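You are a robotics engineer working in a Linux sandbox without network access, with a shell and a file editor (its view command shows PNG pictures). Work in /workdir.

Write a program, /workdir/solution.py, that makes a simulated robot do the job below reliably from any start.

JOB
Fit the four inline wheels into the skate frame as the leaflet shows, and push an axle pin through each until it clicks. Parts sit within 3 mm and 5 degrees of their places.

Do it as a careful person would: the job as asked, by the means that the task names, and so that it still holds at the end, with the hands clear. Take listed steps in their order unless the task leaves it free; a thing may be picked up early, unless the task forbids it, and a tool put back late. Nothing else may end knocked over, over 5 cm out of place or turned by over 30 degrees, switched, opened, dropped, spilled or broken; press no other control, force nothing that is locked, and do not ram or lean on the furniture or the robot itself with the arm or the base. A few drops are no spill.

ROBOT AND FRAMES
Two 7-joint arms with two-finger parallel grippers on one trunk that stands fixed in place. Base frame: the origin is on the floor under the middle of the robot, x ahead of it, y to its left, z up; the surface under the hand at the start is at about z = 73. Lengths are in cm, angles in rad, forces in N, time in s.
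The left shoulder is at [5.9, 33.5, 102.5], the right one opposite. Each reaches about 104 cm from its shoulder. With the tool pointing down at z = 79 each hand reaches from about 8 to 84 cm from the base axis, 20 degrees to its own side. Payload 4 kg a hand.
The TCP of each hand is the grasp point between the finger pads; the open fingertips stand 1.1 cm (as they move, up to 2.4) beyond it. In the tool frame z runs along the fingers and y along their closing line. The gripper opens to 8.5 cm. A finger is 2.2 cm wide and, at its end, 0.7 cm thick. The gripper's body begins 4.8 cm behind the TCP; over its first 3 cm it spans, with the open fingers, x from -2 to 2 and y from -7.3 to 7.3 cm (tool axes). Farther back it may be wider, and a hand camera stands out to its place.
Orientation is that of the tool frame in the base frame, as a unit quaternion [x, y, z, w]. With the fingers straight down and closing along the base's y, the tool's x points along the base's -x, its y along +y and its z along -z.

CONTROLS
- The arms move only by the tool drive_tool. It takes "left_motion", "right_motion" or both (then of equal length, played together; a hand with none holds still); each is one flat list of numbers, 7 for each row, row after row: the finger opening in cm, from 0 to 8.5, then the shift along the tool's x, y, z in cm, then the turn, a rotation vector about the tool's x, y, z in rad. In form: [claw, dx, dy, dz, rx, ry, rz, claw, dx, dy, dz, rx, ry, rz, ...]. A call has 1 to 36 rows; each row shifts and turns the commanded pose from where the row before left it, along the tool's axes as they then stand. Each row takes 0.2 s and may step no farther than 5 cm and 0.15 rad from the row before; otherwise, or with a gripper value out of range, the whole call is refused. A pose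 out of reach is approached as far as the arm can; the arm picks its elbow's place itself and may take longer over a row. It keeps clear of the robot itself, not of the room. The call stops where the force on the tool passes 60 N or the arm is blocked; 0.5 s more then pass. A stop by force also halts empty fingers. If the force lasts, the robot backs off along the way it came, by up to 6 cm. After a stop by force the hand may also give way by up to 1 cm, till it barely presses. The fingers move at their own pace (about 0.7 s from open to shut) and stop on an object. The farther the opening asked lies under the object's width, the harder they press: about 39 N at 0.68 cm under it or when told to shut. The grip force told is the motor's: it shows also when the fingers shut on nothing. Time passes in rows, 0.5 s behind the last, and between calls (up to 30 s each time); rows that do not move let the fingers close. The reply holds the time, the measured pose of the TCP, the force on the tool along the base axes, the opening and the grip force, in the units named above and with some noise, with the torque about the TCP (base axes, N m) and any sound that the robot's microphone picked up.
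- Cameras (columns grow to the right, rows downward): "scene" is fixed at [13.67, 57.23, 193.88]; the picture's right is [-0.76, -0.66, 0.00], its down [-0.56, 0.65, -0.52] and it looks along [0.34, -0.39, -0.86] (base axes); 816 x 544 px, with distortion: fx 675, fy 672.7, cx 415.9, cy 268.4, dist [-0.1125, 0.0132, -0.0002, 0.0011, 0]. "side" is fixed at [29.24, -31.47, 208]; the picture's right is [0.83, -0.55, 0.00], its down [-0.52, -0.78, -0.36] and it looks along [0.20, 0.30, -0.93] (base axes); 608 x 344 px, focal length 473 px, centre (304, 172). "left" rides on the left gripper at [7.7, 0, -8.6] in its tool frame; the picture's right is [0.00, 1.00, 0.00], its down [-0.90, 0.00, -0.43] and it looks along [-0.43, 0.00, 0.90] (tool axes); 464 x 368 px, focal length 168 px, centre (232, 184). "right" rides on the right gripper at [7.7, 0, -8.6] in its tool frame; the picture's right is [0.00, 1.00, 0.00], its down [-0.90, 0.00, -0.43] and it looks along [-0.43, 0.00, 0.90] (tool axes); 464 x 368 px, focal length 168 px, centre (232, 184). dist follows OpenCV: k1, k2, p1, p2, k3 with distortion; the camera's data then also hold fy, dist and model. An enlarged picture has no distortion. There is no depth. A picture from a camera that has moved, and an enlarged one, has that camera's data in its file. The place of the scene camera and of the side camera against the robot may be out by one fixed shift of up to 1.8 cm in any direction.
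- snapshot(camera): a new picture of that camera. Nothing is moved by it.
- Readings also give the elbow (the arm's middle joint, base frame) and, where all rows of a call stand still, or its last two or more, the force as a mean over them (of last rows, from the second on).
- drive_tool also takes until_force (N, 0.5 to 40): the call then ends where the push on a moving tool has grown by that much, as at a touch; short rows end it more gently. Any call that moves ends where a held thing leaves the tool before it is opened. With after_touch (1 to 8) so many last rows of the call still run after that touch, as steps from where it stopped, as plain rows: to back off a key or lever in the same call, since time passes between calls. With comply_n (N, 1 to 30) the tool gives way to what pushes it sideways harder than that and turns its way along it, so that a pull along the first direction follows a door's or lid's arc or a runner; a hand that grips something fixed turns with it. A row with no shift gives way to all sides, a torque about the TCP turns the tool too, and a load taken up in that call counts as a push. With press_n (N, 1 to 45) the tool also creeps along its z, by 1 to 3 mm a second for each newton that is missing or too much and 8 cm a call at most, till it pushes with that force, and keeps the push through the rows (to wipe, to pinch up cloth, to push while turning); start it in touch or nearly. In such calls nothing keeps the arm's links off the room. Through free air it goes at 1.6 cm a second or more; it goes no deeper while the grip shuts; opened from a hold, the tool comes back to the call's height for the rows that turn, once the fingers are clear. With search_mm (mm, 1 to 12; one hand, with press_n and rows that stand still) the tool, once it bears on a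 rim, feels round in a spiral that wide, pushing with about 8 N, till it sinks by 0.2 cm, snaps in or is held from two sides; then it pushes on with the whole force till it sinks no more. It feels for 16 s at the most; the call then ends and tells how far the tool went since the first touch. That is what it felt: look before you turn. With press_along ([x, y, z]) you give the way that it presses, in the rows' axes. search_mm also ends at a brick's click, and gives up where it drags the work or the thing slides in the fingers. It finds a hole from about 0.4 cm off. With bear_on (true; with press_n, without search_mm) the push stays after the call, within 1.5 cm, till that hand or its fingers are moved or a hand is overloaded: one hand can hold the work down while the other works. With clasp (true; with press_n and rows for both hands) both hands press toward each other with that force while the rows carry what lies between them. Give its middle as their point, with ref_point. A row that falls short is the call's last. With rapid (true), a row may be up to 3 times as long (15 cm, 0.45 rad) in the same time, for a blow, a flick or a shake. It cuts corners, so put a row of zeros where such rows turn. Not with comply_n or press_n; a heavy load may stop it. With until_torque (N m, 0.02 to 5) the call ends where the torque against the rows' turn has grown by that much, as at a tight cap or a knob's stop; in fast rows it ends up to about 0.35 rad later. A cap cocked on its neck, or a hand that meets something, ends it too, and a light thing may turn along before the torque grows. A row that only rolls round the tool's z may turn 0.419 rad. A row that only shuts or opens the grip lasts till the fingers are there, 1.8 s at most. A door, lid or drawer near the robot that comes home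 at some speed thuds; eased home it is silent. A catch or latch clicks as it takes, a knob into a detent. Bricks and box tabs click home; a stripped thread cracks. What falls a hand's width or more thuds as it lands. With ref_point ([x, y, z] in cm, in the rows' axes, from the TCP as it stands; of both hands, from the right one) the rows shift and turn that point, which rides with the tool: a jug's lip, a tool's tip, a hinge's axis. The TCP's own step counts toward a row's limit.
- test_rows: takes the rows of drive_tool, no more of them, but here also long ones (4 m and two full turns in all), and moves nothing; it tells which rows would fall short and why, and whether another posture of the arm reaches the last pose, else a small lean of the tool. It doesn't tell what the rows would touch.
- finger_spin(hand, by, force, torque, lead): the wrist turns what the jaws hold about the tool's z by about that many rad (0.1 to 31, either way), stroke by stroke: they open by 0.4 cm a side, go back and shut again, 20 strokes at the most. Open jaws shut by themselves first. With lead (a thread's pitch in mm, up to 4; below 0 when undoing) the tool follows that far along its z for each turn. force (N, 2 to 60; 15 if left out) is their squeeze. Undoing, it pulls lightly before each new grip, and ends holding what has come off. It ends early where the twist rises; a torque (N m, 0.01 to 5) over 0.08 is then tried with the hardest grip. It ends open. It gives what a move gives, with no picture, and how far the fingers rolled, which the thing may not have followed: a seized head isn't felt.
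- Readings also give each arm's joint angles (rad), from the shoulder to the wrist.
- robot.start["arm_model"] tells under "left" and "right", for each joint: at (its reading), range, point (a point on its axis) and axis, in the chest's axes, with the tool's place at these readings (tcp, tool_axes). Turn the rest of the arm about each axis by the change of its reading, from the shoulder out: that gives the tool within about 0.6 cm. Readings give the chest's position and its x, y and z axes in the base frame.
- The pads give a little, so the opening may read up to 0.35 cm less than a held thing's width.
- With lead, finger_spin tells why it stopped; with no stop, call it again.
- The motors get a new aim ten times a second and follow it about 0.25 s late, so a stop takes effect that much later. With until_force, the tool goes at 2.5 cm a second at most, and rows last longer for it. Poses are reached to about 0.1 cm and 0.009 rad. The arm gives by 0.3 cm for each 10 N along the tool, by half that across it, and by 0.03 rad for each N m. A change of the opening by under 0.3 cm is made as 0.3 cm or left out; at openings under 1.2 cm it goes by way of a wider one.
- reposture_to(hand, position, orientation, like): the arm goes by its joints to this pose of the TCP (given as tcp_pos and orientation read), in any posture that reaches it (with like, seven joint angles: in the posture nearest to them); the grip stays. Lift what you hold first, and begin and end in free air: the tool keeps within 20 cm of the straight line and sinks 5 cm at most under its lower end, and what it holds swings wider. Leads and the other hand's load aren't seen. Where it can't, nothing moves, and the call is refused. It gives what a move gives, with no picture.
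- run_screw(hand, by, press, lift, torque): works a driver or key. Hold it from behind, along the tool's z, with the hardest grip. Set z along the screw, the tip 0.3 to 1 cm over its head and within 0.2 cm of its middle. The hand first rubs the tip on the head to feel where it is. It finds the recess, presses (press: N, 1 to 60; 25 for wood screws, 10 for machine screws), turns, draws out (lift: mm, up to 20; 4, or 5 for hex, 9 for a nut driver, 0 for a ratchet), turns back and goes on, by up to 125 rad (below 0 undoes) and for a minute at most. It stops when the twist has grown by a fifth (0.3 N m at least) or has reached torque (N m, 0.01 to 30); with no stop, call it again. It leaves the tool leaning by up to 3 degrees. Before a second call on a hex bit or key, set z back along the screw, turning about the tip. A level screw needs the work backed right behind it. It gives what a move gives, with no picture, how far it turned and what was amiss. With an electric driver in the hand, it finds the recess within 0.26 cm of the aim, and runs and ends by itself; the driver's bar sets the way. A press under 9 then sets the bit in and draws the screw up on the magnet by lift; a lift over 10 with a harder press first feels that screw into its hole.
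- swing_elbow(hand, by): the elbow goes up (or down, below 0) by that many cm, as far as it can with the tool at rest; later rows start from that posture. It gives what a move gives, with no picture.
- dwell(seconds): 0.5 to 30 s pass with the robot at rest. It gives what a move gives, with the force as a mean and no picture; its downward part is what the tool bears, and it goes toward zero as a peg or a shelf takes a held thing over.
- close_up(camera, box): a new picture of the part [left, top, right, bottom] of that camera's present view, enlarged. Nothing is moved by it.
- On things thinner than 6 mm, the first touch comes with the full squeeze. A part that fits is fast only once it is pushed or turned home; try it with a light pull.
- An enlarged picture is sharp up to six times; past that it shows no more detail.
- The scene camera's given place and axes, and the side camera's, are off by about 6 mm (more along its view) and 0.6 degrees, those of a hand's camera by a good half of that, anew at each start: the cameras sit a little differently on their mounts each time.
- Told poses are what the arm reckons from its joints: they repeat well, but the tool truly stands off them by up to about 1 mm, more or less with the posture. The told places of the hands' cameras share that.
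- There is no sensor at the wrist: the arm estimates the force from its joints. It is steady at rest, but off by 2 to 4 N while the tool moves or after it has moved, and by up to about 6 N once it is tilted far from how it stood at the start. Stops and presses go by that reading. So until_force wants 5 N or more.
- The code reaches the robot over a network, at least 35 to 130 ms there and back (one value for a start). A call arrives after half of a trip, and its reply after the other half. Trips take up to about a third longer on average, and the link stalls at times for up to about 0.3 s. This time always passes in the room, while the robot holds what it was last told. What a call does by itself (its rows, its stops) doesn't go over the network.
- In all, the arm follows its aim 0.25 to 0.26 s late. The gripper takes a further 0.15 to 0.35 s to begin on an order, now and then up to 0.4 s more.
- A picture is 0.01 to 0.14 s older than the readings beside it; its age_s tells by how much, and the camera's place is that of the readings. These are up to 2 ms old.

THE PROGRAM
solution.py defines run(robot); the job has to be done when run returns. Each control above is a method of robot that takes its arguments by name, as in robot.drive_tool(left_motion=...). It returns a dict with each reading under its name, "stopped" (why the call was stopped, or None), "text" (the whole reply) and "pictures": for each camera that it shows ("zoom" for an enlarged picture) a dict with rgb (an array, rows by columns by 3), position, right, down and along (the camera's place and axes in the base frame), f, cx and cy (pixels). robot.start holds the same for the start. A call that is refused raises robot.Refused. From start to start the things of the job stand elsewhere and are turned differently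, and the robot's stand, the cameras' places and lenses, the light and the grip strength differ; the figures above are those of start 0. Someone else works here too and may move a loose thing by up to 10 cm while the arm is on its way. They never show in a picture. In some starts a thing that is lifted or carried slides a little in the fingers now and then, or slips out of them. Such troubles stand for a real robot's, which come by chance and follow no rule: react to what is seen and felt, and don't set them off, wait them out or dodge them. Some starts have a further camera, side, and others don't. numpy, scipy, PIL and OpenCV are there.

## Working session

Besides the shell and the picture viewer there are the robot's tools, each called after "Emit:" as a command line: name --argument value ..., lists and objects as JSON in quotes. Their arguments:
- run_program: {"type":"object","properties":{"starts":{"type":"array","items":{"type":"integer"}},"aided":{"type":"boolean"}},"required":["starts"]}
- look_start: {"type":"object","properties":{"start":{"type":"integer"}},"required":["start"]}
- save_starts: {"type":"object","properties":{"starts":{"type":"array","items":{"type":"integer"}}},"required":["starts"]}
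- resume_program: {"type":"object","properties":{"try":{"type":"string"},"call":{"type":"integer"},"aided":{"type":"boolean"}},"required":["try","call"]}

Start 0 reads:
t: 0.0
left_tcp_pos: [48.94, 23.56, 102.86]
left_orientation: [0.0, 1.0, 0.001, 0.0]
left_contact_force: [0.0, 0.0, 0.0]
left_wrist_torque: [0.0, 0.0, 0.0]
left_opening: 8.53
left_grasp_force: 0.0
left_joint angles: [-0.11, 0.374, -0.469, 1.497, 0.173, 1.312, 2.765]
left_elbow: [20.89, 35.3, 141.82]
right_tcp_pos: [50.51, -19.99, 99.45]
right_orientation: [0.0, 1.0, 0.0, 0.0]
right_contact_force: [0.0, 0.0, 0.0]
right_wrist_torque: [0.0, 0.0, 0.0]
right_opening: 8.53
right_grasp_force: 0.0
right_joint angles: [-0.25, 0.557, -0.871, 1.484, 0.433, 1.304, 2.48]
right_elbow: [27.0, -39.11, 138.51]
chest position: [-0.0, 0.0, 102.48]
chest axes: [[1.0, 0.0, 0.0], [0.0, 1.0, 0.0], [0.0, 0.0, 1.0]]
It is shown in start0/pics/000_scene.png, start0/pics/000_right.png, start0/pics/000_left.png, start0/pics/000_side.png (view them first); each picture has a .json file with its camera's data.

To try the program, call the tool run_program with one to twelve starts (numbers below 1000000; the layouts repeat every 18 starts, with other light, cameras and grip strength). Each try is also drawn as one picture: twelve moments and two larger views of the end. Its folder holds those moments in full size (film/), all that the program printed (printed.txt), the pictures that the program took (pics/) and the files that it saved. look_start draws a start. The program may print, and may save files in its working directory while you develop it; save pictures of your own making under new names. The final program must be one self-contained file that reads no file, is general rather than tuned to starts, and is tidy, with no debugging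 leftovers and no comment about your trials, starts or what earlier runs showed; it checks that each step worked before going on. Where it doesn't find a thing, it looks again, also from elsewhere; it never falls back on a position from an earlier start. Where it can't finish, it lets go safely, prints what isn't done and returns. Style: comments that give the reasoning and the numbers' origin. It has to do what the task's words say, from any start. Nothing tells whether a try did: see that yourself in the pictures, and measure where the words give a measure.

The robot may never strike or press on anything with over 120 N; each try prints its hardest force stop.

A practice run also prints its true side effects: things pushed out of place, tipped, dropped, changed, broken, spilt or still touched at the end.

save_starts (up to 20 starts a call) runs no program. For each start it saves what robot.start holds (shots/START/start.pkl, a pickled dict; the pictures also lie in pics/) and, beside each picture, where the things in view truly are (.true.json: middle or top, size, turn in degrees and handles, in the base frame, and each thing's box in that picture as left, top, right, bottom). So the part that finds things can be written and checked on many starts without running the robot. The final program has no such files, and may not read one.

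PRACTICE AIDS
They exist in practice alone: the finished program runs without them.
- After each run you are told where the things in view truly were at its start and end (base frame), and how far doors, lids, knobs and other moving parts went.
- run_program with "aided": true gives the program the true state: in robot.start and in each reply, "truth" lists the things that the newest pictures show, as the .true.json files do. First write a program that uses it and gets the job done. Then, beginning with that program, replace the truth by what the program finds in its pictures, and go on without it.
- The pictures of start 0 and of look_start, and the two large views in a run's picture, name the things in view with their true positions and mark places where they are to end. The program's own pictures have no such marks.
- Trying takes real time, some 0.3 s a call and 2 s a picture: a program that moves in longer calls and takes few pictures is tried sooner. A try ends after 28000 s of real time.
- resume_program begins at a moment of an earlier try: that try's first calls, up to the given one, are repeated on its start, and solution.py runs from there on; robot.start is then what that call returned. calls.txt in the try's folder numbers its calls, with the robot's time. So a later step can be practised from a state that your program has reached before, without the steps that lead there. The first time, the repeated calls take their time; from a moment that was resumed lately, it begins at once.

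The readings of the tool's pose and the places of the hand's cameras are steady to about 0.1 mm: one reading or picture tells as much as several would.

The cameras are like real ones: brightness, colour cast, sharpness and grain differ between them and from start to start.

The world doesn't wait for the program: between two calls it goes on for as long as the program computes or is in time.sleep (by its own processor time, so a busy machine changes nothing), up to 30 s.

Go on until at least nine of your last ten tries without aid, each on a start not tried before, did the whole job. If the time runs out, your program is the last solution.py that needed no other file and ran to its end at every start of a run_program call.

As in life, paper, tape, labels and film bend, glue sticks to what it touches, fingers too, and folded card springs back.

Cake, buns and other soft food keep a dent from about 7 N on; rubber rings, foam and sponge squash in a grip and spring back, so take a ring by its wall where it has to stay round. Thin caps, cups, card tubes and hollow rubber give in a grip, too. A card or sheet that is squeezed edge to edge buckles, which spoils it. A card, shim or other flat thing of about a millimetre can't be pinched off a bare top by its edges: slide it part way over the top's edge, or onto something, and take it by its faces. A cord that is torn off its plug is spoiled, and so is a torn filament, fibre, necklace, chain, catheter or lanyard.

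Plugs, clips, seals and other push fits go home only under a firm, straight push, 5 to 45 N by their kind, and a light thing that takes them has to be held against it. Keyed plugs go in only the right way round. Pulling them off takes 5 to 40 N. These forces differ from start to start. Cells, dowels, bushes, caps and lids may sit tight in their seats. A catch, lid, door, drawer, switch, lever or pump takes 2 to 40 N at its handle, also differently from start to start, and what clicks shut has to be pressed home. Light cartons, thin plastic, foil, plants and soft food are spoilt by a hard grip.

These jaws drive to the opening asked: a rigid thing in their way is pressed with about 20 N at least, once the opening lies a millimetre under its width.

```bash
cd /workdir; ls -laR . | head -50; cat start0/pics/*.json; nproc; free -g; python3 -V; pip list 2>/dev/null
```

```text
.:
total 16
drwxr-xr-x  4 agent agent 4096 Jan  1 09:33 .
drwxr-xr-x 22 root  root  4096 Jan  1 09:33 ..
drwxr-xr-x  2 agent agent 4096 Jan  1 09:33 pics
drwxr-xr-x  3 agent agent 4096 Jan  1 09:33 start0

./pics:
total 8
drwxr-xr-x 2 agent agent 4096 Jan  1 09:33 .
drwxr-xr-x 4 agent agent 4096 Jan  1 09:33 ..

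./start0:
total 12
drwxr-xr-x 3 agent agent 4096 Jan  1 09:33 .
drwxr-xr-x 4 agent agent 4096 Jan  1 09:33 ..
drwxr-xr-x 2 agent agent 4096 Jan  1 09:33 pics

./start0/pics:
total 1404
drwxr-xr-x 2 agent agent   4096 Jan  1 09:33 .
drwxr-xr-x 3 agent agent   4096 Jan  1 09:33 ..
-rw-r--r-- 1 agent agent    190 Jan  1  1970 000_left.json
-rw-r--r-- 1 agent agent 231873 Jan  1  1970 000_left.png
-rw-r--r-- 1 agent agent    194 Jan  1  1970 000_right.json
-rw-r--r-- 1 agent agent 227230 Jan  1  1970 000_right.png
-rw-r--r-- 1 agent agent    273 Jan  1  1970 000_scene.json
-rw-r--r-- 1 agent agent 593095 Jan  1  1970 000_scene.png
-rw-r--r-- 1 agent agent    196 Jan  1  1970 000_side.json
-rw-r--r-- 1 agent agent 354059 Jan  1  1970 000_side.png
{"position": [41.21, 23.53, 111.51], "right": [0.0, 1.0, 0.0018], "down": [0.9028, -0.0007, 0.4301], "along": [0.4301, 0.0016, -0.9028], "f": 168.1, "cx": 232.0, "cy": 184.0, "age_s": 0.021}{"position": [42.87, -19.95, 108.01], "right": [0.0013, 1.0, -0.0004], "down": [0.9031, -0.001, 0.4295], "along": [0.4295, -0.001, -0.9031], "f": 168.1, "cx": 232.0, "cy": 184.0, "age_s": 0.044}{"position": [13.67, 57.23, 193.88], "right": [-0.755, -0.6557, 0.0], "down": [-0.5614, 0.6465, -0.5166], "along": [0.3387, -0.39, -0.8562], "f": 675.0, "cx": 415.9, "cy": 268.4, "fy": 672.7, "dist": [-0.1125, 0.0132, -0.0002, 0.0011, 0], "model": "radial", "age_s": 0.021}{"position": [29.24, -31.47, 208.0], "right": [0.8338, -0.5521, 0.0], "down": [-0.5158, -0.7789, -0.3567], "along": [0.1969, 0.2974, -0.9342], "f": 472.6, "cx": 304.0, "cy": 172.0, "age_s": 0.022}2
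               total        used        free      shared  buff/cache   available
Mem:               3           0           3           0           0           3
Swap:              0           0           0
Python 3.13.15
```

View /workdir/start0/pics/000_scene.png

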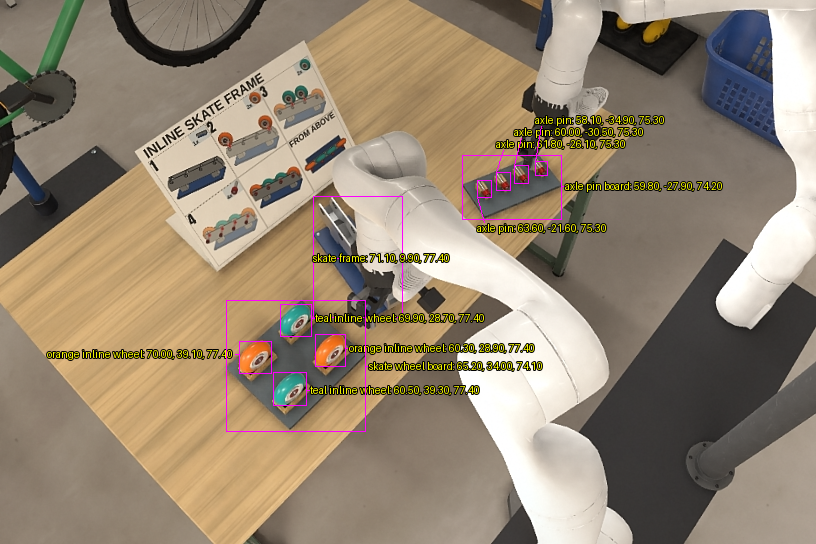

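View /workdir/start0/pics/000_right.png

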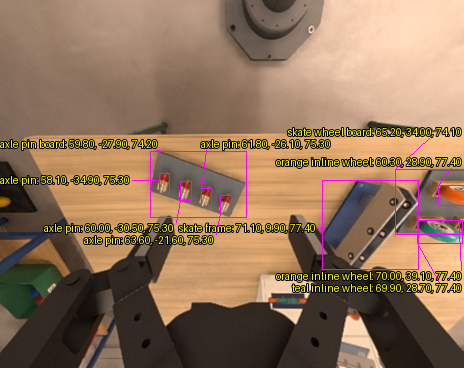

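View /workdir/start0/pics/000_left.png

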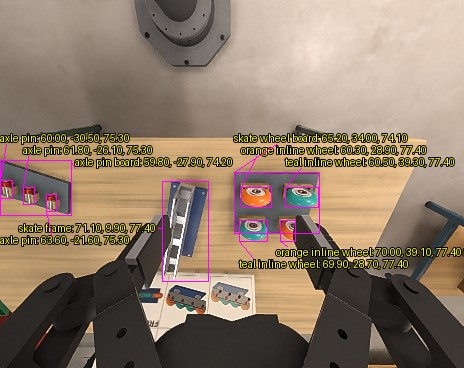

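View /workdir/start0/pics/000_side.png

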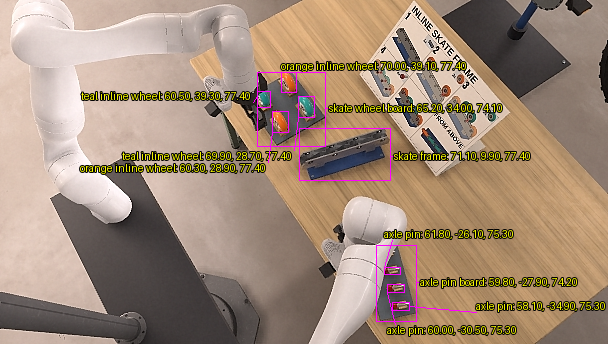

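Emit:
save_starts --starts '[0,1,2,3,4,5,6,7,8,9,10,11,12,13,14,15,16,17]'

```text
shots/0: start.pkl, pics/000_scene.true.json, pics/000_right.true.json, pics/000_left.true.json, pics/000_side.true.json
shots/1: start.pkl, pics/000_scene.true.json, pics/000_right.true.json, pics/000_left.true.json, pics/000_side.true.json
shots/2: start.pkl, pics/000_scene.true.json, pics/000_right.true.json, pics/000_left.true.json, pics/000_side.true.json
shots/3: start.pkl, pics/000_scene.true.json, pics/000_right.true.json, pics/000_left.true.json, pics/000_side.true.json
shots/4: start.pkl, pics/000_scene.true.json, pics/000_right.true.json, pics/000_left.true.json, pics/000_side.true.json
shots/5: start.pkl, pics/000_scene.true.json, pics/000_right.true.json, pics/000_left.true.json, pics/000_side.true.json
shots/6: start.pkl, pics/000_scene.true.json, pics/000_right.true.json, pics/000_left.true.json, pics/000_side.true.json
shots/7: start.pkl, pics/000_scene.true.json, pics/000_right.true.json, pics/000_left.true.json, pics/000_side.true.json
shots/8: start.pkl, pics/000_scene.true.json, pics/000_right.true.json, pics/000_left.true.json, pics/000_side.true.json
shots/9: start.pkl, pics/000_scene.true.json, pics/000_right.true.json, pics/000_left.true.json, pics/000_side.true.json
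shots/10: start.pkl, pics/000_scene.true.json, pics/000_right.true.json, pics/000_left.true.json, pics/000_side.true.json
shots/11: start.pkl, pics/000_scene.true.json, pics/000_right.true.json, pics/000_left.true.json, pics/000_side.true.json
shots/12: start.pkl, pics/000_scene.true.json, pics/000_right.true.json, pics/000_left.true.json, pics/000_side.true.json
shots/13: start.pkl, pics/000_scene.true.json, pics/000_right.true.json, pics/000_left.true.json, pics/000_side.true.json
shots/14: start.pkl, pics/000_scene.true.json, pics/000_right.true.json, pics/000_left.true.json, pics/000_side.true.json
shots/15: start.pkl, pics/000_scene.true.json, pics/000_right.true.json, pics/000_left.true.json, pics/000_side.true.json
shots/16: start.pkl, pics/000_scene.true.json, pics/000_right.true.json, pics/000_left.true.json, pics/000_side.true.json
shots/17: start.pkl, pics/000_scene.true.json, pics/000_right.true.json, pics/000_left.true.json, pics/000_side.true.json
```

```bash
cd /workdir; python3 -c "
import numpy, scipy, cv2, PIL; print(numpy.__version__, scipy.__version__, cv2.__version__, PIL.__version__)"; python3 -c "import matplotlib" ; ls -R shots | head -40; cat shots/0/pics/*scene*.true.json
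```

```text
2.3.5 1.16.1 4.12.0 12.3.0
shots:
0
1
10
11
12
13
14
15
16
17
2
3
4
5
6
7
8
9

shots/0:
pics
start.pkl

shots/0/pics:
000_left.json
000_left.png
000_left.true.json
000_right.json
000_right.png
000_right.true.json
000_scene.json
000_scene.png
000_scene.true.json
000_side.json
000_side.png
000_side.true.json

shots/1:
pics
{"time_s": 0.0, "things": [{"name": "skate frame", "centre": [71.1, 9.9, 77.4], "size": [27.6, 9.0, 8.8], "yaw": 165.0, "tilt": 0, "foot_top_z": [73.0, 81.7], "box": [313, 196, 402, 317]}, {"name": "orange inline wheel", "centre": [70.0, 39.1, 77.4], "size": [7.0, 7.0, 2.4], "yaw": -91.0, "tilt": 90, "foot_top_z": [73.9, 80.9], "box": [239, 341, 271, 373]}, {"name": "teal inline wheel", "centre": [60.5, 39.3, 77.4], "size": [7.0, 7.0, 2.4], "yaw": -91.0, "tilt": 90, "foot_top_z": [73.9, 80.9], "box": [273, 372, 306, 405]}, {"name": "teal inline wheel", "centre": [69.9, 28.7, 77.4], "size": [7.0, 7.0, 2.4], "yaw": -91.0, "tilt": 90, "foot_top_z": [73.9, 80.9], "box": [280, 304, 311, 336]}, {"name": "orange inline wheel", "centre": [60.3, 28.9, 77.4], "size": [7.0, 7.0, 2.4], "yaw": -91.0, "tilt": 90, "foot_top_z": [73.9, 80.9], "box": [315, 334, 345, 366]}, {"name": "axle pin", "centre": [63.6, -21.6, 75.3], "size": [1.6, 1.6, 4.7], "yaw": -112.0, "tilt": 90, "foot_top_z": [74.5, 76.1], "box": [477, 180, 491, 197]}, {"name": "axle pin", "centre": [61.8, -26.1, 75.3], "size": [1.6, 1.6, 4.7], "yaw": -112.0, "tilt": 90, "foot_top_z": [74.5, 76.1], "box": [496, 172, 510, 190]}, {"name": "axle pin", "centre": [60.0, -30.5, 75.3], "size": [1.6, 1.6, 4.7], "yaw": -112.0, "tilt": 90, "foot_top_z": [74.5, 76.1], "box": [514, 165, 528, 183]}, {"name": "axle pin", "centre": [58.1, -34.9, 75.3], "size": [1.6, 1.6, 4.7], "yaw": -112.0, "tilt": 90, "foot_top_z":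 [74.5, 76.1], "box": [535, 161, 547, 175]}, {"name": "axle pin board", "centre": [59.8, -27.9, 74.2], "size": [20.0, 10.0, 2.4], "yaw": -112.0, "tilt": 0, "foot_top_z": [73.0, 75.4], "box": [462, 155, 561, 219]}, {"name": "skate wheel board", "centre": [65.2, 34.0, 74.1], "size": [20.0, 18.0, 2.2], "yaw": -91.0, "tilt": 0, "foot_top_z": [73.0, 75.2], "box": [226, 300, 365, 431]}]}Traceback (most recent call last):
  File "<string>", line 1, in <module>
    import matplotlib
ModuleNotFoundError: No module named 'matplotlib'
```

```bash
cd /workdir; cat > summ.py <<'E'
import pickle, json, glob, numpy as np
for s in range(18):
    st=pickle.load(open(f'shots/{s}/start.pkl','rb'))
    if s==0:
        for k,v in st.items():
            if k!='pictures': print(k, v)
        print({k:{a:(b if a!='rgb' else b.shape) for a,b in v.items()} for k,v in st['pictures'].items()})
    print('=== start',s, list(st['pictures']), st['left_tcp_pos'], st['right_tcp_pos'], st['chest position'] if 'chest position' in st else None, st['pictures']['scene']['position'])
    seen={}
    for f in sorted(glob.glob(f'shots/{s}/pics/*.true.json')):
        for t in json.load(open(f))['things']:
            seen[(t['name'],tuple(t['centre']))]=t
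    for k in sorted(seen):
        t=seen[k]; print('  ',t['name'],t['centre'],t['size'],t['yaw'],t['tilt'],t['foot_top_z'], {a:b for a,b in t.items() if a not in('name','centre','size','yaw','tilt','foot_top_z','box')} or '')
E
python3 summ.py
```

```text
stopped None
text t: 0.0
left_tcp_pos: [48.94, 23.56, 102.86]
left_orientation: [0.0, 1.0, 0.001, 0.0]
left_contact_force: [0.0, 0.0, 0.0]
left_wrist_torque: [0.0, 0.0, 0.0]
left_opening: 8.53
left_grasp_force: 0.0
left_joint angles: [-0.11, 0.374, -0.469, 1.497, 0.173, 1.312, 2.765]
left_elbow: [20.89, 35.3, 141.82]
right_tcp_pos: [50.51, -19.99, 99.45]
right_orientation: [0.0, 1.0, 0.0, 0.0]
right_contact_force: [0.0, 0.0, 0.0]
right_wrist_torque: [0.0, 0.0, 0.0]
right_opening: 8.53
right_grasp_force: 0.0
right_joint angles: [-0.25, 0.557, -0.871, 1.484, 0.433, 1.304, 2.48]
right_elbow: [27.0, -39.11, 138.51]
chest position: [-0.0, 0.0, 102.48]
chest axes: [[1.0, 0.0, 0.0], [0.0, 1.0, 0.0], [0.0, 0.0, 1.0]]
t 0.0
left_tcp_pos [48.94, 23.56, 102.86]
left_orientation [0.0, 1.0, 0.001, 0.0]
left_contact_force [0.0, 0.0, 0.0]
left_wrist_torque [0.0, 0.0, 0.0]
left_opening 8.53
left_grasp_force 0.0
left_joint angles [-0.11, 0.374, -0.469, 1.497, 0.173, 1.312, 2.765]
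left_elbow [20.89, 35.3, 141.82]
right_tcp_pos [50.51, -19.99, 99.45]
right_orientation [0.0, 1.0, 0.0, 0.0]
right_contact_force [0.0, 0.0, 0.0]
right_wrist_torque [0.0, 0.0, 0.0]
right_opening 8.53
right_grasp_force 0.0
right_joint angles [-0.25, 0.557, -0.871, 1.484, 0.433, 1.304, 2.48]
right_elbow [27.0, -39.11, 138.51]
chest position [-0.0, 0.0, 102.48]
chest axes [[1.0, 0.0, 0.0], [0.0, 1.0, 0.0], [0.0, 0.0, 1.0]]
arm_model {'left': {'at': [-0.1103, 0.37298, -0.47002, 1.49802, 0.17296, 1.31231, 2.76478], 'range': [[-3.05433, 3.05433], [-2.19911, 2.19911], [-3.05433, 3.05433], [0.03491, 2.53073], [-3.05433, 3.05433], [-2.04204, 2.04204], [-3.05433, 3.05433]], 'point': [[6.0, 33.0, -12.84], [5.94, 33.53, 0.0], [13.49, 35.01, 19.59], [20.91, 35.26, 39.29], [39.44, 27.27, 34.05], [48.96, 23.49, 31.33], [48.95, 23.5, 14.59]], 'axis': [[0.0, 0.0, -1.0], [-0.11, 0.9939, 0.0], [0.3622, 0.0401, 0.9312], [0.321, 0.9326, -0.165], [0.8991, -0.3549, -0.2563], [0.3675, 0.93, 0.0014], [-0.0002, 0.0016, -1.0]], 'slides': [False, False, False, False, False, False, False], 'tcp': [48.95, 23.53, 0.38], 'tool_axes': [[-1.0, -0.0004, 0.0002], [-0.0004, 1.0, 0.0016], [-0.0002, 0.0016, -1.0]]}, 'right': {'at': [-0.24958, 0.55659, -0.87109, 1.48405, 0.43249, 1.30324, 2.47941], 'range': [[-3.05433, 3.05433], [-2.19911, 2.19911], [-3.05433, 3.05433], [0.03491, 2.53073], [-3.05433, 3.05433], [-2.04204, 2.04204], [-3.05433, 3.05433]], 'point': [[6.0, -33.0, -12.84], [5.87, -33.52, 0.0], [16.48, -36.88, 17.86], [26.95, -39.13, 35.98], [42.5, -26.28, 30.71], [50.55, -19.99, 27.9], [50.52, -19.98, 11.15]], 'axis': [[0.0, 0.0, 1.0], [0.247, 0.969, 0.0], [-0.512, 0.1305, -0.849], [-0.4703, 0.7845, 0.4042], [-0.7605, -0.5927, 0.2653], [-0.6147, 0.7888, 0.0001], [0.0009, 0.0006, 1.0]], 'slides': [False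, False, False, False, False, False, False], 'tcp': [50.51, -19.99, -3.05], 'tool_axes': [[-1.0, 0.0003, 0.0009], [0.0003, 1.0, -0.0006], [-0.0009, -0.0006, -1.0]]}}
{'scene': {'position': array([ 13.67,  57.23, 193.88]), 'right': array([-0.755 , -0.6557,  0.    ]), 'down': array([-0.5614,  0.6465, -0.5166]), 'along': array([ 0.3387, -0.39  , -0.8562]), 'f': 675.0, 'cx': 415.9, 'cy': 268.4, 'fy': 672.7, 'dist': array([-0.1125,  0.0132, -0.0002,  0.0011,  0.    ]), 'model': 'radial', 'age_s': 0.021, 'rgb': (544, 816, 3)}, 'right': {'position': array([ 42.87, -19.95, 108.01]), 'right': array([ 1.3e-03,  1.0e+00, -4.0e-04]), 'down': array([ 0.9031, -0.001 ,  0.4295]), 'along': array([ 0.4295, -0.001 , -0.9031]), 'f': 168.1, 'cx': 232.0, 'cy': 184.0, 'age_s': 0.044, 'rgb': (368, 464, 3)}, 'left': {'position': array([ 41.21,  23.53, 111.51]), 'right': array([0.    , 1.    , 0.0018]), 'down': array([ 9.028e-01, -7.000e-04,  4.301e-01]), 'along': array([ 0.4301,  0.0016, -0.9028]), 'f': 168.1, 'cx': 232.0, 'cy': 184.0, 'age_s': 0.021, 'rgb': (368, 464, 3)}, 'side': {'position': array([ 29.24, -31.47, 208.  ]), 'right': array([ 0.8338, -0.5521,  0.    ]), 'down': array([-0.5158, -0.7789, -0.3567]), 'along': array([ 0.1969,  0.2974, -0.9342]), 'f': 472.6, 'cx': 304.0, 'cy': 172.0, 'age_s': 0.022, 'rgb': (344, 608, 3)}}
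=== start 0 ['scene', 'right', 'left', 'side'] [48.94, 23.56, 102.86] [50.51, -19.99, 99.45] [-0.0, 0.0, 102.48] [ 13.67  57.23 193.88]
   axle pin [58.1, -34.9, 75.3] [1.6, 1.6, 4.7] -112.0 90 [74.5, 76.1] 
   axle pin [60.0, -30.5, 75.3] [1.6, 1.6, 4.7] -112.0 90 [74.5, 76.1] 
   axle pin [61.8, -26.1, 75.3] [1.6, 1.6, 4.7] -112.0 90 [74.5, 76.1] 
   axle pin [63.6, -21.6, 75.3] [1.6, 1.6, 4.7] -112.0 90 [74.5, 76.1] 
   axle pin board [59.8, -27.9, 74.2] [20.0, 10.0, 2.4] -112.0 0 [73.0, 75.4] 
   orange inline wheel [60.3, 28.9, 77.4] [7.0, 7.0, 2.4] -91.0 90 [73.9, 80.9] 
   orange inline wheel [70.0, 39.1, 77.4] [7.0, 7.0, 2.4] -91.0 90 [73.9, 80.9] 
   skate frame [71.1, 9.9, 77.4] [27.6, 9.0, 8.8] 165.0 0 [73.0, 81.7] 
   skate wheel board [65.2, 34.0, 74.1] [20.0, 18.0, 2.2] -91.0 0 [73.0, 75.2] 
   teal inline wheel [60.5, 39.3, 77.4] [7.0, 7.0, 2.4] -91.0 90 [73.9, 80.9] 
   teal inline wheel [69.9, 28.7, 77.4] [7.0, 7.0, 2.4] -91.0 90 [73.9, 80.9] 
=== start 1 ['scene', 'right', 'left', 'side'] [49.33, 22.8, 100.72] [43.98, -13.46, 107.76] [0.01, -0.0, 102.48] [ 65.2  -71.96 141.02]
   axle pin [48.5, -22.1, 75.3] [1.6, 1.6, 4.7] -57.0 90 [74.5, 76.1] 
   axle pin [51.1, -26.1, 75.3] [1.6, 1.6, 4.7] -57.0 90 [74.5, 76.1] 
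   axle pin [53.7, -30.2, 75.3] [1.6, 1.6, 4.7] -57.0 90 [74.5, 76.1] 
   axle pin [56.3, -34.2, 75.3] [1.6, 1.6, 4.7] -57.0 90 [74.5, 76.1] 
   axle pin board [51.4, -28.8, 74.2] [20.0, 10.0, 2.4] -57.0 0 [73.0, 75.4] 
   orange inline wheel [49.9, 27.0, 77.4] [7.0, 7.0, 2.4] -74.0 90 [73.9, 80.9] 
   orange inline wheel [56.2, 39.7, 77.4] [7.0, 7.0, 2.4] -74.0 90 [73.9, 80.9] 
   skate frame [53.9, 4.2, 77.4] [27.6, 9.0, 8.8] -41.0 0 [73.0, 81.7] 
   skate wheel board [53.0, 33.3, 74.1] [20.0, 18.0, 2.2] -74.0 0 [73.0, 75.2] 
   teal inline wheel [47.0, 37.0, 77.4] [7.0, 7.0, 2.4] -74.0 90 [73.9, 80.9] 
   teal inline wheel [59.1, 29.7, 77.4] [7.0, 7.0, 2.4] -74.0 90 [73.9, 80.9] 
=== start 2 ['scene', 'right', 'left', 'side'] [49.18, 23.18, 105.69] [44.37, -12.1, 108.08] [-0.01, -0.01, 102.46] [ 49.53  54.51 165.07]
   axle pin [63.9, -18.3, 75.3] [1.6, 1.6, 4.7] -86.0 90 [74.5, 76.1] 
   axle pin [64.3, -23.1, 75.3] [1.6, 1.6, 4.7] -86.0 90 [74.5, 76.1] 
   axle pin [64.6, -27.8, 75.3] [1.6, 1.6, 4.7] -86.0 90 [74.5, 76.1] 
   axle pin [64.9, -32.6, 75.3] [1.6, 1.6, 4.7] -86.0 90 [74.5, 76.1] 
   axle pin board [63.3, -25.5, 74.2] [20.0, 10.0, 2.4] -86.0 0 [73.0, 75.4] 
   orange inline wheel [62.8, 27.2, 77.4] [7.0, 7.0, 2.4] -86.0 90 [73.9, 80.9] 
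   orange inline wheel [71.6, 38.3, 77.4] [7.0, 7.0, 2.4] -86.0 90 [73.9, 80.9] 
   skate frame [59.0, 3.7, 77.4] [27.6, 9.0, 8.8] 78.0 0 [73.0, 81.7] 
   skate wheel board [67.2, 32.7, 74.1] [20.0, 18.0, 2.2] -86.0 0 [73.0, 75.2] 
   teal inline wheel [62.0, 37.6, 77.4] [7.0, 7.0, 2.4] -86.0 90 [73.9, 80.9] 
   teal inline wheel [72.3, 27.9, 77.4] [7.0, 7.0, 2.4] -86.0 90 [73.9, 80.9] 
=== start 3 ['scene', 'right', 'left', 'side'] [48.59, 24.43, 107.1] [43.66, -14.45, 107.39] [-0.01, -0.01, 102.5] [ 26.54  71.84 137.29]
   axle pin [63.7, -19.4, 75.3] [1.6, 1.6, 4.7] -86.0 90 [74.5, 76.1] 
   axle pin [64.1, -24.2, 75.3] [1.6, 1.6, 4.7] -86.0 90 [74.5, 76.1] 
   axle pin [64.5, -29.0, 75.3] [1.6, 1.6, 4.7] -86.0 90 [74.5, 76.1] 
   axle pin [64.9, -33.7, 75.3] [1.6, 1.6, 4.7] -86.0 90 [74.5, 76.1] 
   axle pin board [63.2, -26.7, 74.2] [20.0, 10.0, 2.4] -86.0 0 [73.0, 75.4] 
   orange inline wheel [53.3, 29.3, 77.4] [7.0, 7.0, 2.4] -104.0 90 [73.9, 80.9] 
   orange inline wheel [65.1, 37.1, 77.4] [7.0, 7.0, 2.4] -104.0 90 [73.9, 80.9] 
   skate frame [57.3, 4.4, 77.4] [27.6, 9.0, 8.8] 136.0 0 [73.0, 81.7] 
   skate wheel board [59.2, 33.2, 74.1] [20.0, 18.0, 2.2] -104.0 0 [73.0, 75.2] 
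   teal inline wheel [55.7, 39.4, 77.4] [7.0, 7.0, 2.4] -104.0 90 [73.9, 80.9] 
   teal inline wheel [62.6, 27.0, 77.4] [7.0, 7.0, 2.4] -104.0 90 [73.9, 80.9] 
=== start 4 ['scene', 'right', 'left', 'side'] [48.09, 25.32, 103.93] [44.9, -9.67, 105.35] [-0.01, 0.02, 102.48] [102.42  20.13 160.4 ]
   axle pin [53.0, -24.0, 75.3] [1.6, 1.6, 4.7] -91.0 90 [74.5, 76.1] 
   axle pin [53.1, -19.2, 75.3] [1.6, 1.6, 4.7] -91.0 90 [74.5, 76.1] 
   axle pin [53.1, -14.4, 75.3] [1.6, 1.6, 4.7] -91.0 90 [74.5, 76.1] 
   axle pin [53.2, -9.6, 75.3] [1.6, 1.6, 4.7] -91.0 90 [74.5, 76.1] 
   axle pin board [52.0, -16.8, 74.2] [20.0, 10.0, 2.4] -91.0 0 [73.0, 75.4] 
   orange inline wheel [51.1, 32.0, 77.4] [7.0, 7.0, 2.4] -104.0 90 [73.9, 80.9] 
   orange inline wheel [63.0, 39.7, 77.4] [7.0, 7.0, 2.4] -104.0 90 [73.9, 80.9] 
   skate frame [55.6, 6.7, 77.4] [27.6, 9.0, 8.8] -170.0 0 [73.0, 81.7] 
   skate wheel board [57.1, 35.8, 74.1] [20.0, 18.0, 2.2] -104.0 0 [73.0, 75.2] 
   teal inline wheel [53.7, 42.0, 77.4] [7.0, 7.0, 2.4] -104.0 90 [73.9, 80.9] 
   teal inline wheel [60.4, 29.6, 77.4] [7.0, 7.0, 2.4] -104.0 90 [73.9, 80.9] 
=== start 5 ['scene', 'right', 'left', 'side'] [51.68, 27.58, 100.42] [53.26, -10.89, 102.15] [-0.01, 0.01, 102.48] [ 29.87 -59.58 147.69]
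   axle pin [55.8, -28.6, 75.3] [1.6, 1.6, 4.7] -116.0 90 [74.5, 76.1] 
   axle pin [57.9, -24.3, 75.3] [1.6, 1.6, 4.7] -116.0 90 [74.5, 76.1] 
   axle pin [60.0, -20.0, 75.3] [1.6, 1.6, 4.7] -116.0 90 [74.5, 76.1] 
   axle pin [62.1, -15.6, 75.3] [1.6, 1.6, 4.7] -116.0 90 [74.5, 76.1] 
   axle pin board [57.9, -21.6, 74.2] [20.0, 10.0, 2.4] -116.0 0 [73.0, 75.4] 
   orange inline wheel [52.5, 32.1, 77.4] [7.0, 7.0, 2.4] -81.0 90 [73.9, 80.9] 
   orange inline wheel [60.5, 43.8, 77.4] [7.0, 7.0, 2.4] -81.0 90 [73.9, 80.9] 
   skate frame [58.0, 15.9, 77.4] [27.6, 9.0, 8.8] 170.0 0 [73.0, 81.7] 
   skate wheel board [56.5, 38.0, 74.1] [20.0, 18.0, 2.2] -81.0 0 [73.0, 75.2] 
   teal inline wheel [51.0, 42.4, 77.4] [7.0, 7.0, 2.4] -81.0 90 [73.9, 80.9] 
   teal inline wheel [62.0, 33.6, 77.4] [7.0, 7.0, 2.4] -81.0 90 [73.9, 80.9] 
=== start 6 ['scene', 'right', 'left', 'side'] [50.54, 19.91, 100.4] [54.94, -30.32, 99.54] [-0.01, 0.01, 102.47] [ 63.05 -72.44 141.36]
   axle pin [68.4, -24.4, 75.3] [1.6, 1.6, 4.7] -73.0 90 [74.5, 76.1] 
   axle pin [69.8, -28.9, 75.3] [1.6, 1.6, 4.7] -73.0 90 [74.5, 76.1] 
   axle pin [71.2, -33.5, 75.3] [1.6, 1.6, 4.7] -73.0 90 [74.5, 76.1] 
   axle pin [72.6, -38.1, 75.3] [1.6, 1.6, 4.7] -73.0 90 [74.5, 76.1] 
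   axle pin board [69.4, -31.6, 74.2] [20.0, 10.0, 2.4] -73.0 0 [73.0, 75.4] 
   orange inline wheel [57.3, 17.1, 77.4] [7.0, 7.0, 2.4] -88.0 90 [73.9, 80.9] 
   orange inline wheel [66.5, 27.8, 77.4] [7.0, 7.0, 2.4] -88.0 90 [73.9, 80.9] 
   skate frame [66.1, -5.8, 77.4] [27.6, 9.0, 8.8] -14.0 0 [73.0, 81.7] 
   skate wheel board [61.9, 22.5, 74.1] [20.0, 18.0, 2.2] -88.0 0 [73.0, 75.2] 
   teal inline wheel [56.9, 27.5, 77.4] [7.0, 7.0, 2.4] -88.0 90 [73.9, 80.9] 
   teal inline wheel [66.9, 17.4, 77.4] [7.0, 7.0, 2.4] -88.0 90 [73.9, 80.9] 
=== start 7 ['scene', 'right', 'left', 'side'] [45.77, 29.31, 109.68] [52.68, -13.43, 99.79] [0.01, -0.0, 102.46] [  5.98  99.03 161.85]
   axle pin [53.0, -17.4, 75.3] [1.6, 1.6, 4.7] -58.0 90 [74.5, 76.1] 
   axle pin [55.5, -21.5, 75.3] [1.6, 1.6, 4.7] -58.0 90 [74.5, 76.1] 
   axle pin [58.1, -25.6, 75.3] [1.6, 1.6, 4.7] -58.0 90 [74.5, 76.1] 
   axle pin [60.6, -29.6, 75.3] [1.6, 1.6, 4.7] -58.0 90 [74.5, 76.1] 
   axle pin board [55.8, -24.1, 74.2] [20.0, 10.0, 2.4] -58.0 0 [73.0, 75.4] 
   orange inline wheel [50.8, 29.9, 77.4] [7.0, 7.0, 2.4] -89.0 90 [73.9, 80.9] 
   orange inline wheel [60.2, 40.4, 77.4] [7.0, 7.0, 2.4] -89.0 90 [73.9, 80.9] 
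   skate frame [61.3, 8.7, 77.4] [27.6, 9.0, 8.8] -21.0 0 [73.0, 81.7] 
   skate wheel board [55.5, 35.1, 74.1] [20.0, 18.0, 2.2] -89.0 0 [73.0, 75.2] 
   teal inline wheel [50.6, 40.3, 77.4] [7.0, 7.0, 2.4] -89.0 90 [73.9, 80.9] 
   teal inline wheel [60.4, 30.0, 77.4] [7.0, 7.0, 2.4] -89.0 90 [73.9, 80.9] 
=== start 8 ['scene', 'right', 'left', 'side'] [45.64, 5.72, 99.32] [46.25, -28.55, 106.3] [0.0, -0.0, 102.5] [ 74.7  -59.79 160.72]
   axle pin [57.6, -33.5, 75.3] [1.6, 1.6, 4.7] -74.0 90 [74.5, 76.1] 
   axle pin [58.9, -38.1, 75.3] [1.6, 1.6, 4.7] -74.0 90 [74.5, 76.1] 
   axle pin [60.2, -42.7, 75.3] [1.6, 1.6, 4.7] -74.0 90 [74.5, 76.1] 
   axle pin [61.6, -47.3, 75.3] [1.6, 1.6, 4.7] -74.0 90 [74.5, 76.1] 
   axle pin board [58.5, -40.7, 74.2] [20.0, 10.0, 2.4] -74.0 0 [73.0, 75.4] 
   orange inline wheel [46.3, 18.6, 77.4] [7.0, 7.0, 2.4] -110.0 90 [73.9, 80.9] 
   orange inline wheel [58.9, 25.1, 77.4] [7.0, 7.0, 2.4] -110.0 90 [73.9, 80.9] 
   skate frame [58.0, -12.4, 77.4] [27.6, 9.0, 8.8] -161.0 0 [73.0, 81.7] 
   skate wheel board [52.6, 21.9, 74.1] [20.0, 18.0, 2.2] -110.0 0 [73.0, 75.2] 
   teal inline wheel [49.9, 28.4, 77.4] [7.0, 7.0, 2.4] -110.0 90 [73.9, 80.9] 
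   teal inline wheel [55.4, 15.4, 77.4] [7.0, 7.0, 2.4] -110.0 90 [73.9, 80.9] 
=== start 9 ['scene', 'right', 'left', 'side'] [50.87, 35.85, 100.73] [51.89, -16.07, 99.45] [-0.01, 0.01, 102.46] [  3.49 -27.32 156.15]
   axle pin [58.4, -25.0, 75.3] [1.6, 1.6, 4.7] -94.0 90 [74.5, 76.1] 
   axle pin [58.7, -20.3, 75.3] [1.6, 1.6, 4.7] -94.0 90 [74.5, 76.1] 
   axle pin [59.1, -15.5, 75.3] [1.6, 1.6, 4.7] -94.0 90 [74.5, 76.1] 
   axle pin [59.4, -10.7, 75.3] [1.6, 1.6, 4.7] -94.0 90 [74.5, 76.1] 
   axle pin board [57.7, -17.8, 74.2] [20.0, 10.0, 2.4] -94.0 0 [73.0, 75.4] 
   orange inline wheel [49.8, 33.1, 77.4] [7.0, 7.0, 2.4] -97.0 90 [73.9, 80.9] 
   orange inline wheel [60.5, 42.3, 77.4] [7.0, 7.0, 2.4] -97.0 90 [73.9, 80.9] 
   skate frame [61.5, 9.7, 77.4] [27.6, 9.0, 8.8] 87.0 0 [73.0, 81.7] 
   skate wheel board [55.2, 37.7, 74.1] [20.0, 18.0, 2.2] -97.0 0 [73.0, 75.2] 
   teal inline wheel [51.0, 43.4, 77.4] [7.0, 7.0, 2.4] -97.0 90 [73.9, 80.9] 
   teal inline wheel [59.3, 32.0, 77.4] [7.0, 7.0, 2.4] -97.0 90 [73.9, 80.9] 
=== start 10 ['scene', 'right', 'left', 'side'] [53.17, 11.23, 101.67] [47.8, -25.84, 103.83] [0.0, 0.0, 102.48] [  56.91 -107.43  167.19]
   axle pin [60.6, -32.8, 75.3] [1.6, 1.6, 4.7] -88.0 90 [74.5, 76.1] 
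   axle pin [60.8, -37.6, 75.3] [1.6, 1.6, 4.7] -88.0 90 [74.5, 76.1] 
   axle pin [60.9, -42.4, 75.3] [1.6, 1.6, 4.7] -88.0 90 [74.5, 76.1] 
   axle pin [61.1, -47.2, 75.3] [1.6, 1.6, 4.7] -88.0 90 [74.5, 76.1] 
   axle pin board [59.7, -40.0, 74.2] [20.0, 10.0, 2.4] -88.0 0 [73.0, 75.4] 
   orange inline wheel [58.7, 16.8, 77.4] [7.0, 7.0, 2.4] -114.0 90 [73.9, 80.9] 
   orange inline wheel [71.7, 22.4, 77.4] [7.0, 7.0, 2.4] -114.0 90 [73.9, 80.9] 
   skate frame [65.7, -10.3, 77.4] [27.6, 9.0, 8.8] 91.0 0 [73.0, 81.7] 
   skate wheel board [65.2, 19.6, 74.1] [20.0, 18.0, 2.2] -114.0 0 [73.0, 75.2] 
   teal inline wheel [62.9, 26.3, 77.4] [7.0, 7.0, 2.4] -114.0 90 [73.9, 80.9] 
   teal inline wheel [67.4, 12.9, 77.4] [7.0, 7.0, 2.4] -114.0 90 [73.9, 80.9] 
=== start 11 ['scene', 'right', 'left', 'side'] [43.19, 15.84, 109.54] [47.39, -26.62, 103.09] [0.01, 0.01, 102.47] [ 49.85 -74.93 135.18]
   axle pin [57.1, -39.6, 75.3] [1.6, 1.6, 4.7] -102.0 90 [74.5, 76.1] 
   axle pin [58.1, -34.9, 75.3] [1.6, 1.6, 4.7] -102.0 90 [74.5, 76.1] 
   axle pin [59.2, -30.2, 75.3] [1.6, 1.6, 4.7] -102.0 90 [74.5, 76.1] 
   axle pin [60.2, -25.5, 75.3] [1.6, 1.6, 4.7] -102.0 90 [74.5, 76.1] 
   axle pin board [57.5, -32.3, 74.2] [20.0, 10.0, 2.4] -102.0 0 [73.0, 75.4] 
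   orange inline wheel [57.4, 21.8, 77.4] [7.0, 7.0, 2.4] -115.0 90 [73.9, 80.9] 
   orange inline wheel [70.5, 27.2, 77.4] [7.0, 7.0, 2.4] -115.0 90 [73.9, 80.9] 
   skate frame [71.5, 2.0, 77.4] [27.6, 9.0, 8.8] -14.0 0 [73.0, 81.7] 
   skate wheel board [63.9, 24.5, 74.1] [20.0, 18.0, 2.2] -115.0 0 [73.0, 75.2] 
   teal inline wheel [61.8, 31.2, 77.4] [7.0, 7.0, 2.4] -115.0 90 [73.9, 80.9] 
   teal inline wheel [66.1, 17.7, 77.4] [7.0, 7.0, 2.4] -115.0 90 [73.9, 80.9] 
=== start 12 ['scene', 'right', 'left', 'side'] [45.22, 8.35, 107.45] [52.86, -36.96, 100.32] [-0.0, 0.0, 102.48] [ 52.88  59.52 156.67]
   axle pin [62.3, -44.6, 75.3] [1.6, 1.6, 4.7] -105.0 90 [74.5, 76.1] 
   axle pin [63.5, -39.9, 75.3] [1.6, 1.6, 4.7] -105.0 90 [74.5, 76.1] 
   axle pin [64.7, -35.3, 75.3] [1.6, 1.6, 4.7] -105.0 90 [74.5, 76.1] 
   axle pin [65.9, -30.6, 75.3] [1.6, 1.6, 4.7] -105.0 90 [74.5, 76.1] 
   axle pin board [63.0, -37.3, 74.2] [20.0, 10.0, 2.4] -105.0 0 [73.0, 75.4] 
   orange inline wheel [61.4, 16.0, 77.4] [7.0, 7.0, 2.4] -88.0 90 [73.9, 80.9] 
   orange inline wheel [70.7, 26.7, 77.4] [7.0, 7.0, 2.4] -88.0 90 [73.9, 80.9] 
   skate frame [72.0, -5.5, 77.4] [27.6, 9.0, 8.8] 75.0 0 [73.0, 81.7] 
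   skate wheel board [66.0, 21.3, 74.1] [20.0, 18.0, 2.2] -88.0 0 [73.0, 75.2] 
   teal inline wheel [61.1, 26.4, 77.4] [7.0, 7.0, 2.4] -88.0 90 [73.9, 80.9] 
   teal inline wheel [71.0, 16.3, 77.4] [7.0, 7.0, 2.4] -88.0 90 [73.9, 80.9] 
=== start 13 ['scene', 'right', 'left', 'side'] [51.8, 16.65, 101.03] [46.98, -27.34, 100.77] [-0.01, -0.0, 102.49] [ 31.64  67.32 138.01]
   axle pin [61.6, -27.1, 75.3] [1.6, 1.6, 4.7] -88.0 90 [74.5, 76.1] 
   axle pin [61.7, -31.9, 75.3] [1.6, 1.6, 4.7] -88.0 90 [74.5, 76.1] 
   axle pin [61.9, -36.7, 75.3] [1.6, 1.6, 4.7] -88.0 90 [74.5, 76.1] 
   axle pin [62.0, -41.5, 75.3] [1.6, 1.6, 4.7] -88.0 90 [74.5, 76.1] 
   axle pin board [60.7, -34.3, 74.2] [20.0, 10.0, 2.4] -88.0 0 [73.0, 75.4] 
   orange inline wheel [48.7, 14.3, 77.4] [7.0, 7.0, 2.4] -89.0 90 [73.9, 80.9] 
   orange inline wheel [58.1, 25.0, 77.4] [7.0, 7.0, 2.4] -89.0 90 [73.9, 80.9] 
   skate frame [54.5, -7.3, 77.4] [27.6, 9.0, 8.8] -52.0 0 [73.0, 81.7] 
   skate leaflet [89.1, 4.5, 86.3] [42.0, 19.3, 26.5] -100.0 0 [73.0, 99.5] 
   skate wheel board [53.4, 19.6, 74.1] [20.0, 18.0, 2.2] -89.0 0 [73.0, 75.2] 
   teal inline wheel [48.5, 24.7, 77.4] [7.0, 7.0, 2.4] -89.0 90 [73.9, 80.9] 
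   teal inline wheel [58.3, 14.6, 77.4] [7.0, 7.0, 2.4] -89.0 90 [73.9, 80.9] 
=== start 14 ['scene', 'right', 'left', 'side'] [53.79, 32.22, 100.46] [43.71, -14.13, 105.44] [0.01, -0.01, 102.48] [ 23.31 111.73 165.89]
   axle pin [55.6, -18.4, 75.3] [1.6, 1.6, 4.7] -89.0 90 [74.5, 76.1] 
   axle pin [55.7, -23.2, 75.3] [1.6, 1.6, 4.7] -89.0 90 [74.5, 76.1] 
   axle pin [55.8, -28.0, 75.3] [1.6, 1.6, 4.7] -89.0 90 [74.5, 76.1] 
   axle pin [55.9, -32.7, 75.3] [1.6, 1.6, 4.7] -89.0 90 [74.5, 76.1] 
   axle pin board [54.6, -25.6, 74.2] [20.0, 10.0, 2.4] -89.0 0 [73.0, 75.4] 
   orange inline wheel [48.1, 32.5, 77.4] [7.0, 7.0, 2.4] -85.0 90 [73.9, 80.9] 
   orange inline wheel [56.8, 43.7, 77.4] [7.0, 7.0, 2.4] -85.0 90 [73.9, 80.9] 
   skate frame [50.0, 9.7, 77.4] [27.6, 9.0, 8.8] -109.0 0 [73.0, 81.7] 
   skate wheel board [52.5, 38.1, 74.1] [20.0, 18.0, 2.2] -85.0 0 [73.0, 75.2] 
   teal inline wheel [47.2, 42.9, 77.4] [7.0, 7.0, 2.4] -85.0 90 [73.9, 80.9] 
   teal inline wheel [57.7, 33.4, 77.4] [7.0, 7.0, 2.4] -85.0 90 [73.9, 80.9] 
=== start 15 ['scene', 'right', 'left', 'side'] [47.64, 26.22, 102.63] [44.87, -10.22, 106.42] [0.02, -0.01, 102.49] [ 45.42  90.84 192.5 ]
   axle pin [65.4, -15.5, 75.3] [1.6, 1.6, 4.7] -84.0 90 [74.5, 76.1] 
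   axle pin [65.9, -20.3, 75.3] [1.6, 1.6, 4.7] -84.0 90 [74.5, 76.1] 
   axle pin [66.4, -25.1, 75.3] [1.6, 1.6, 4.7] -84.0 90 [74.5, 76.1] 
   axle pin [66.9, -29.9, 75.3] [1.6, 1.6, 4.7] -84.0 90 [74.5, 76.1] 
   axle pin board [65.0, -22.8, 74.2] [20.0, 10.0, 2.4] -84.0 0 [73.0, 75.4] 
   orange inline wheel [51.4, 32.5, 77.4] [7.0, 7.0, 2.4] -98.0 90 [73.9, 80.9] 
   orange inline wheel [62.3, 41.5, 77.4] [7.0, 7.0, 2.4] -98.0 90 [73.9, 80.9] 
   skate frame [63.0, 16.0, 77.4] [27.6, 9.0, 8.8] -176.0 0 [73.0, 81.7] 
   skate wheel board [56.8, 37.0, 74.1] [20.0, 18.0, 2.2] -98.0 0 [73.0, 75.2] 
   teal inline wheel [52.8, 42.8, 77.4] [7.0, 7.0, 2.4] -98.0 90 [73.9, 80.9] 
   teal inline wheel [60.9, 31.2, 77.4] [7.0, 7.0, 2.4] -98.0 90 [73.9, 80.9] 
=== start 16 ['scene', 'right', 'left', 'side'] [53.1, 43.71, 98.79] [37.5, -2.74, 108.95] [0.0, 0.0, 102.48] [ 91.11  64.98 155.7 ]
   axle pin [56.0, -26.0, 75.3] [1.6, 1.6, 4.7] -102.0 90 [74.5, 76.1] 
   axle pin [57.0, -21.3, 75.3] [1.6, 1.6, 4.7] -102.0 90 [74.5, 76.1] 
   axle pin [58.0, -16.6, 75.3] [1.6, 1.6, 4.7] -102.0 90 [74.5, 76.1] 
   axle pin [59.0, -11.9, 75.3] [1.6, 1.6, 4.7] -102.0 90 [74.5, 76.1] 
   axle pin board [56.4, -18.7, 74.2] [20.0, 10.0, 2.4] -102.0 0 [73.0, 75.4] 
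   orange inline wheel [49.1, 38.6, 77.4] [7.0, 7.0, 2.4] -87.0 90 [73.9, 80.9] 
   orange inline wheel [58.1, 49.5, 77.4] [7.0, 7.0, 2.4] -87.0 90 [73.9, 80.9] 
   skate frame [62.4, 16.4, 77.4] [27.6, 9.0, 8.8] -127.0 0 [73.0, 81.7] 
   skate wheel board [53.6, 44.0, 74.1] [20.0, 18.0, 2.2] -87.0 0 [73.0, 75.2] 
   teal inline wheel [48.5, 49.0, 77.4] [7.0, 7.0, 2.4] -87.0 90 [73.9, 80.9] 
   teal inline wheel [58.6, 39.1, 77.4] [7.0, 7.0, 2.4] -87.0 90 [73.9, 80.9] 
=== start 17 ['scene', 'right', 'left', 'side'] [51.23, 27.15, 101.49] [43.81, -14.0, 104.47] [-0.01, -0.01, 102.47] [ 89.15  57.55 151.86]
   axle pin [63.3, -31.3, 75.3] [1.6, 1.6, 4.7] -111.0 90 [74.5, 76.1] 
   axle pin [65.1, -26.8, 75.3] [1.6, 1.6, 4.7] -111.0 90 [74.5, 76.1] 
   axle pin [66.8, -22.4, 75.3] [1.6, 1.6, 4.7] -111.0 90 [74.5, 76.1] 
   axle pin [68.5, -17.9, 75.3] [1.6, 1.6, 4.7] -111.0 90 [74.5, 76.1] 
   axle pin board [64.8, -24.2, 74.2] [20.0, 10.0, 2.4] -111.0 0 [73.0, 75.4] 
   orange inline wheel [54.6, 28.3, 77.4] [7.0, 7.0, 2.4] -89.0 90 [73.9, 80.9] 
   orange inline wheel [64.1, 38.8, 77.4] [7.0, 7.0, 2.4] -89.0 90 [73.9, 80.9] 
   skate frame [63.6, 3.8, 77.4] [27.6, 9.0, 8.8] 78.0 0 [73.0, 81.7] 
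   skate wheel board [59.3, 33.5, 74.1] [20.0, 18.0, 2.2] -89.0 0 [73.0, 75.2] 
   teal inline wheel [54.5, 38.7, 77.4] [7.0, 7.0, 2.4] -89.0 90 [73.9, 80.9] 
   teal inline wheel [64.2, 28.4, 77.4] [7.0, 7.0, 2.4] -89.0 90 [73.9, 80.9] 
```

```bash
cd /workdir; cat > solution.py <<'E'
import numpy as np, pickle
from scipy.spatial.transform import Rotation as Rot
from PIL import Image
def save(p,n):
    Image.fromarray(np.asarray(p['rgb']).astype(np.uint8)).save(n+'.png')
    pickle.dump(p,open(n+'.pkl','wb'))
def run(robot):
    print(robot.start['truth'])
    for i,(cam,box) in enumerate([('scene',[130,30,370,280]),('scene',[130,120,260,260]),('scene',[230,40,360,180]),('side',[355,0,505,180]),('side',[295,115,395,190]),('side',[370,250,430,320]),('side',[250,65,335,150]),('scene',[225,295,370,435]),('scene',[460,150,565,222])]):
        r=robot.close_up(camera=cam,box=box)
        p=r['pictures']['zoom']
        print(r['text'],{k:(v if k!='rgb' else v.shape) for k,v in p.items()})
        save(p,f'z{i}')
E
```

```text
(no output)
```

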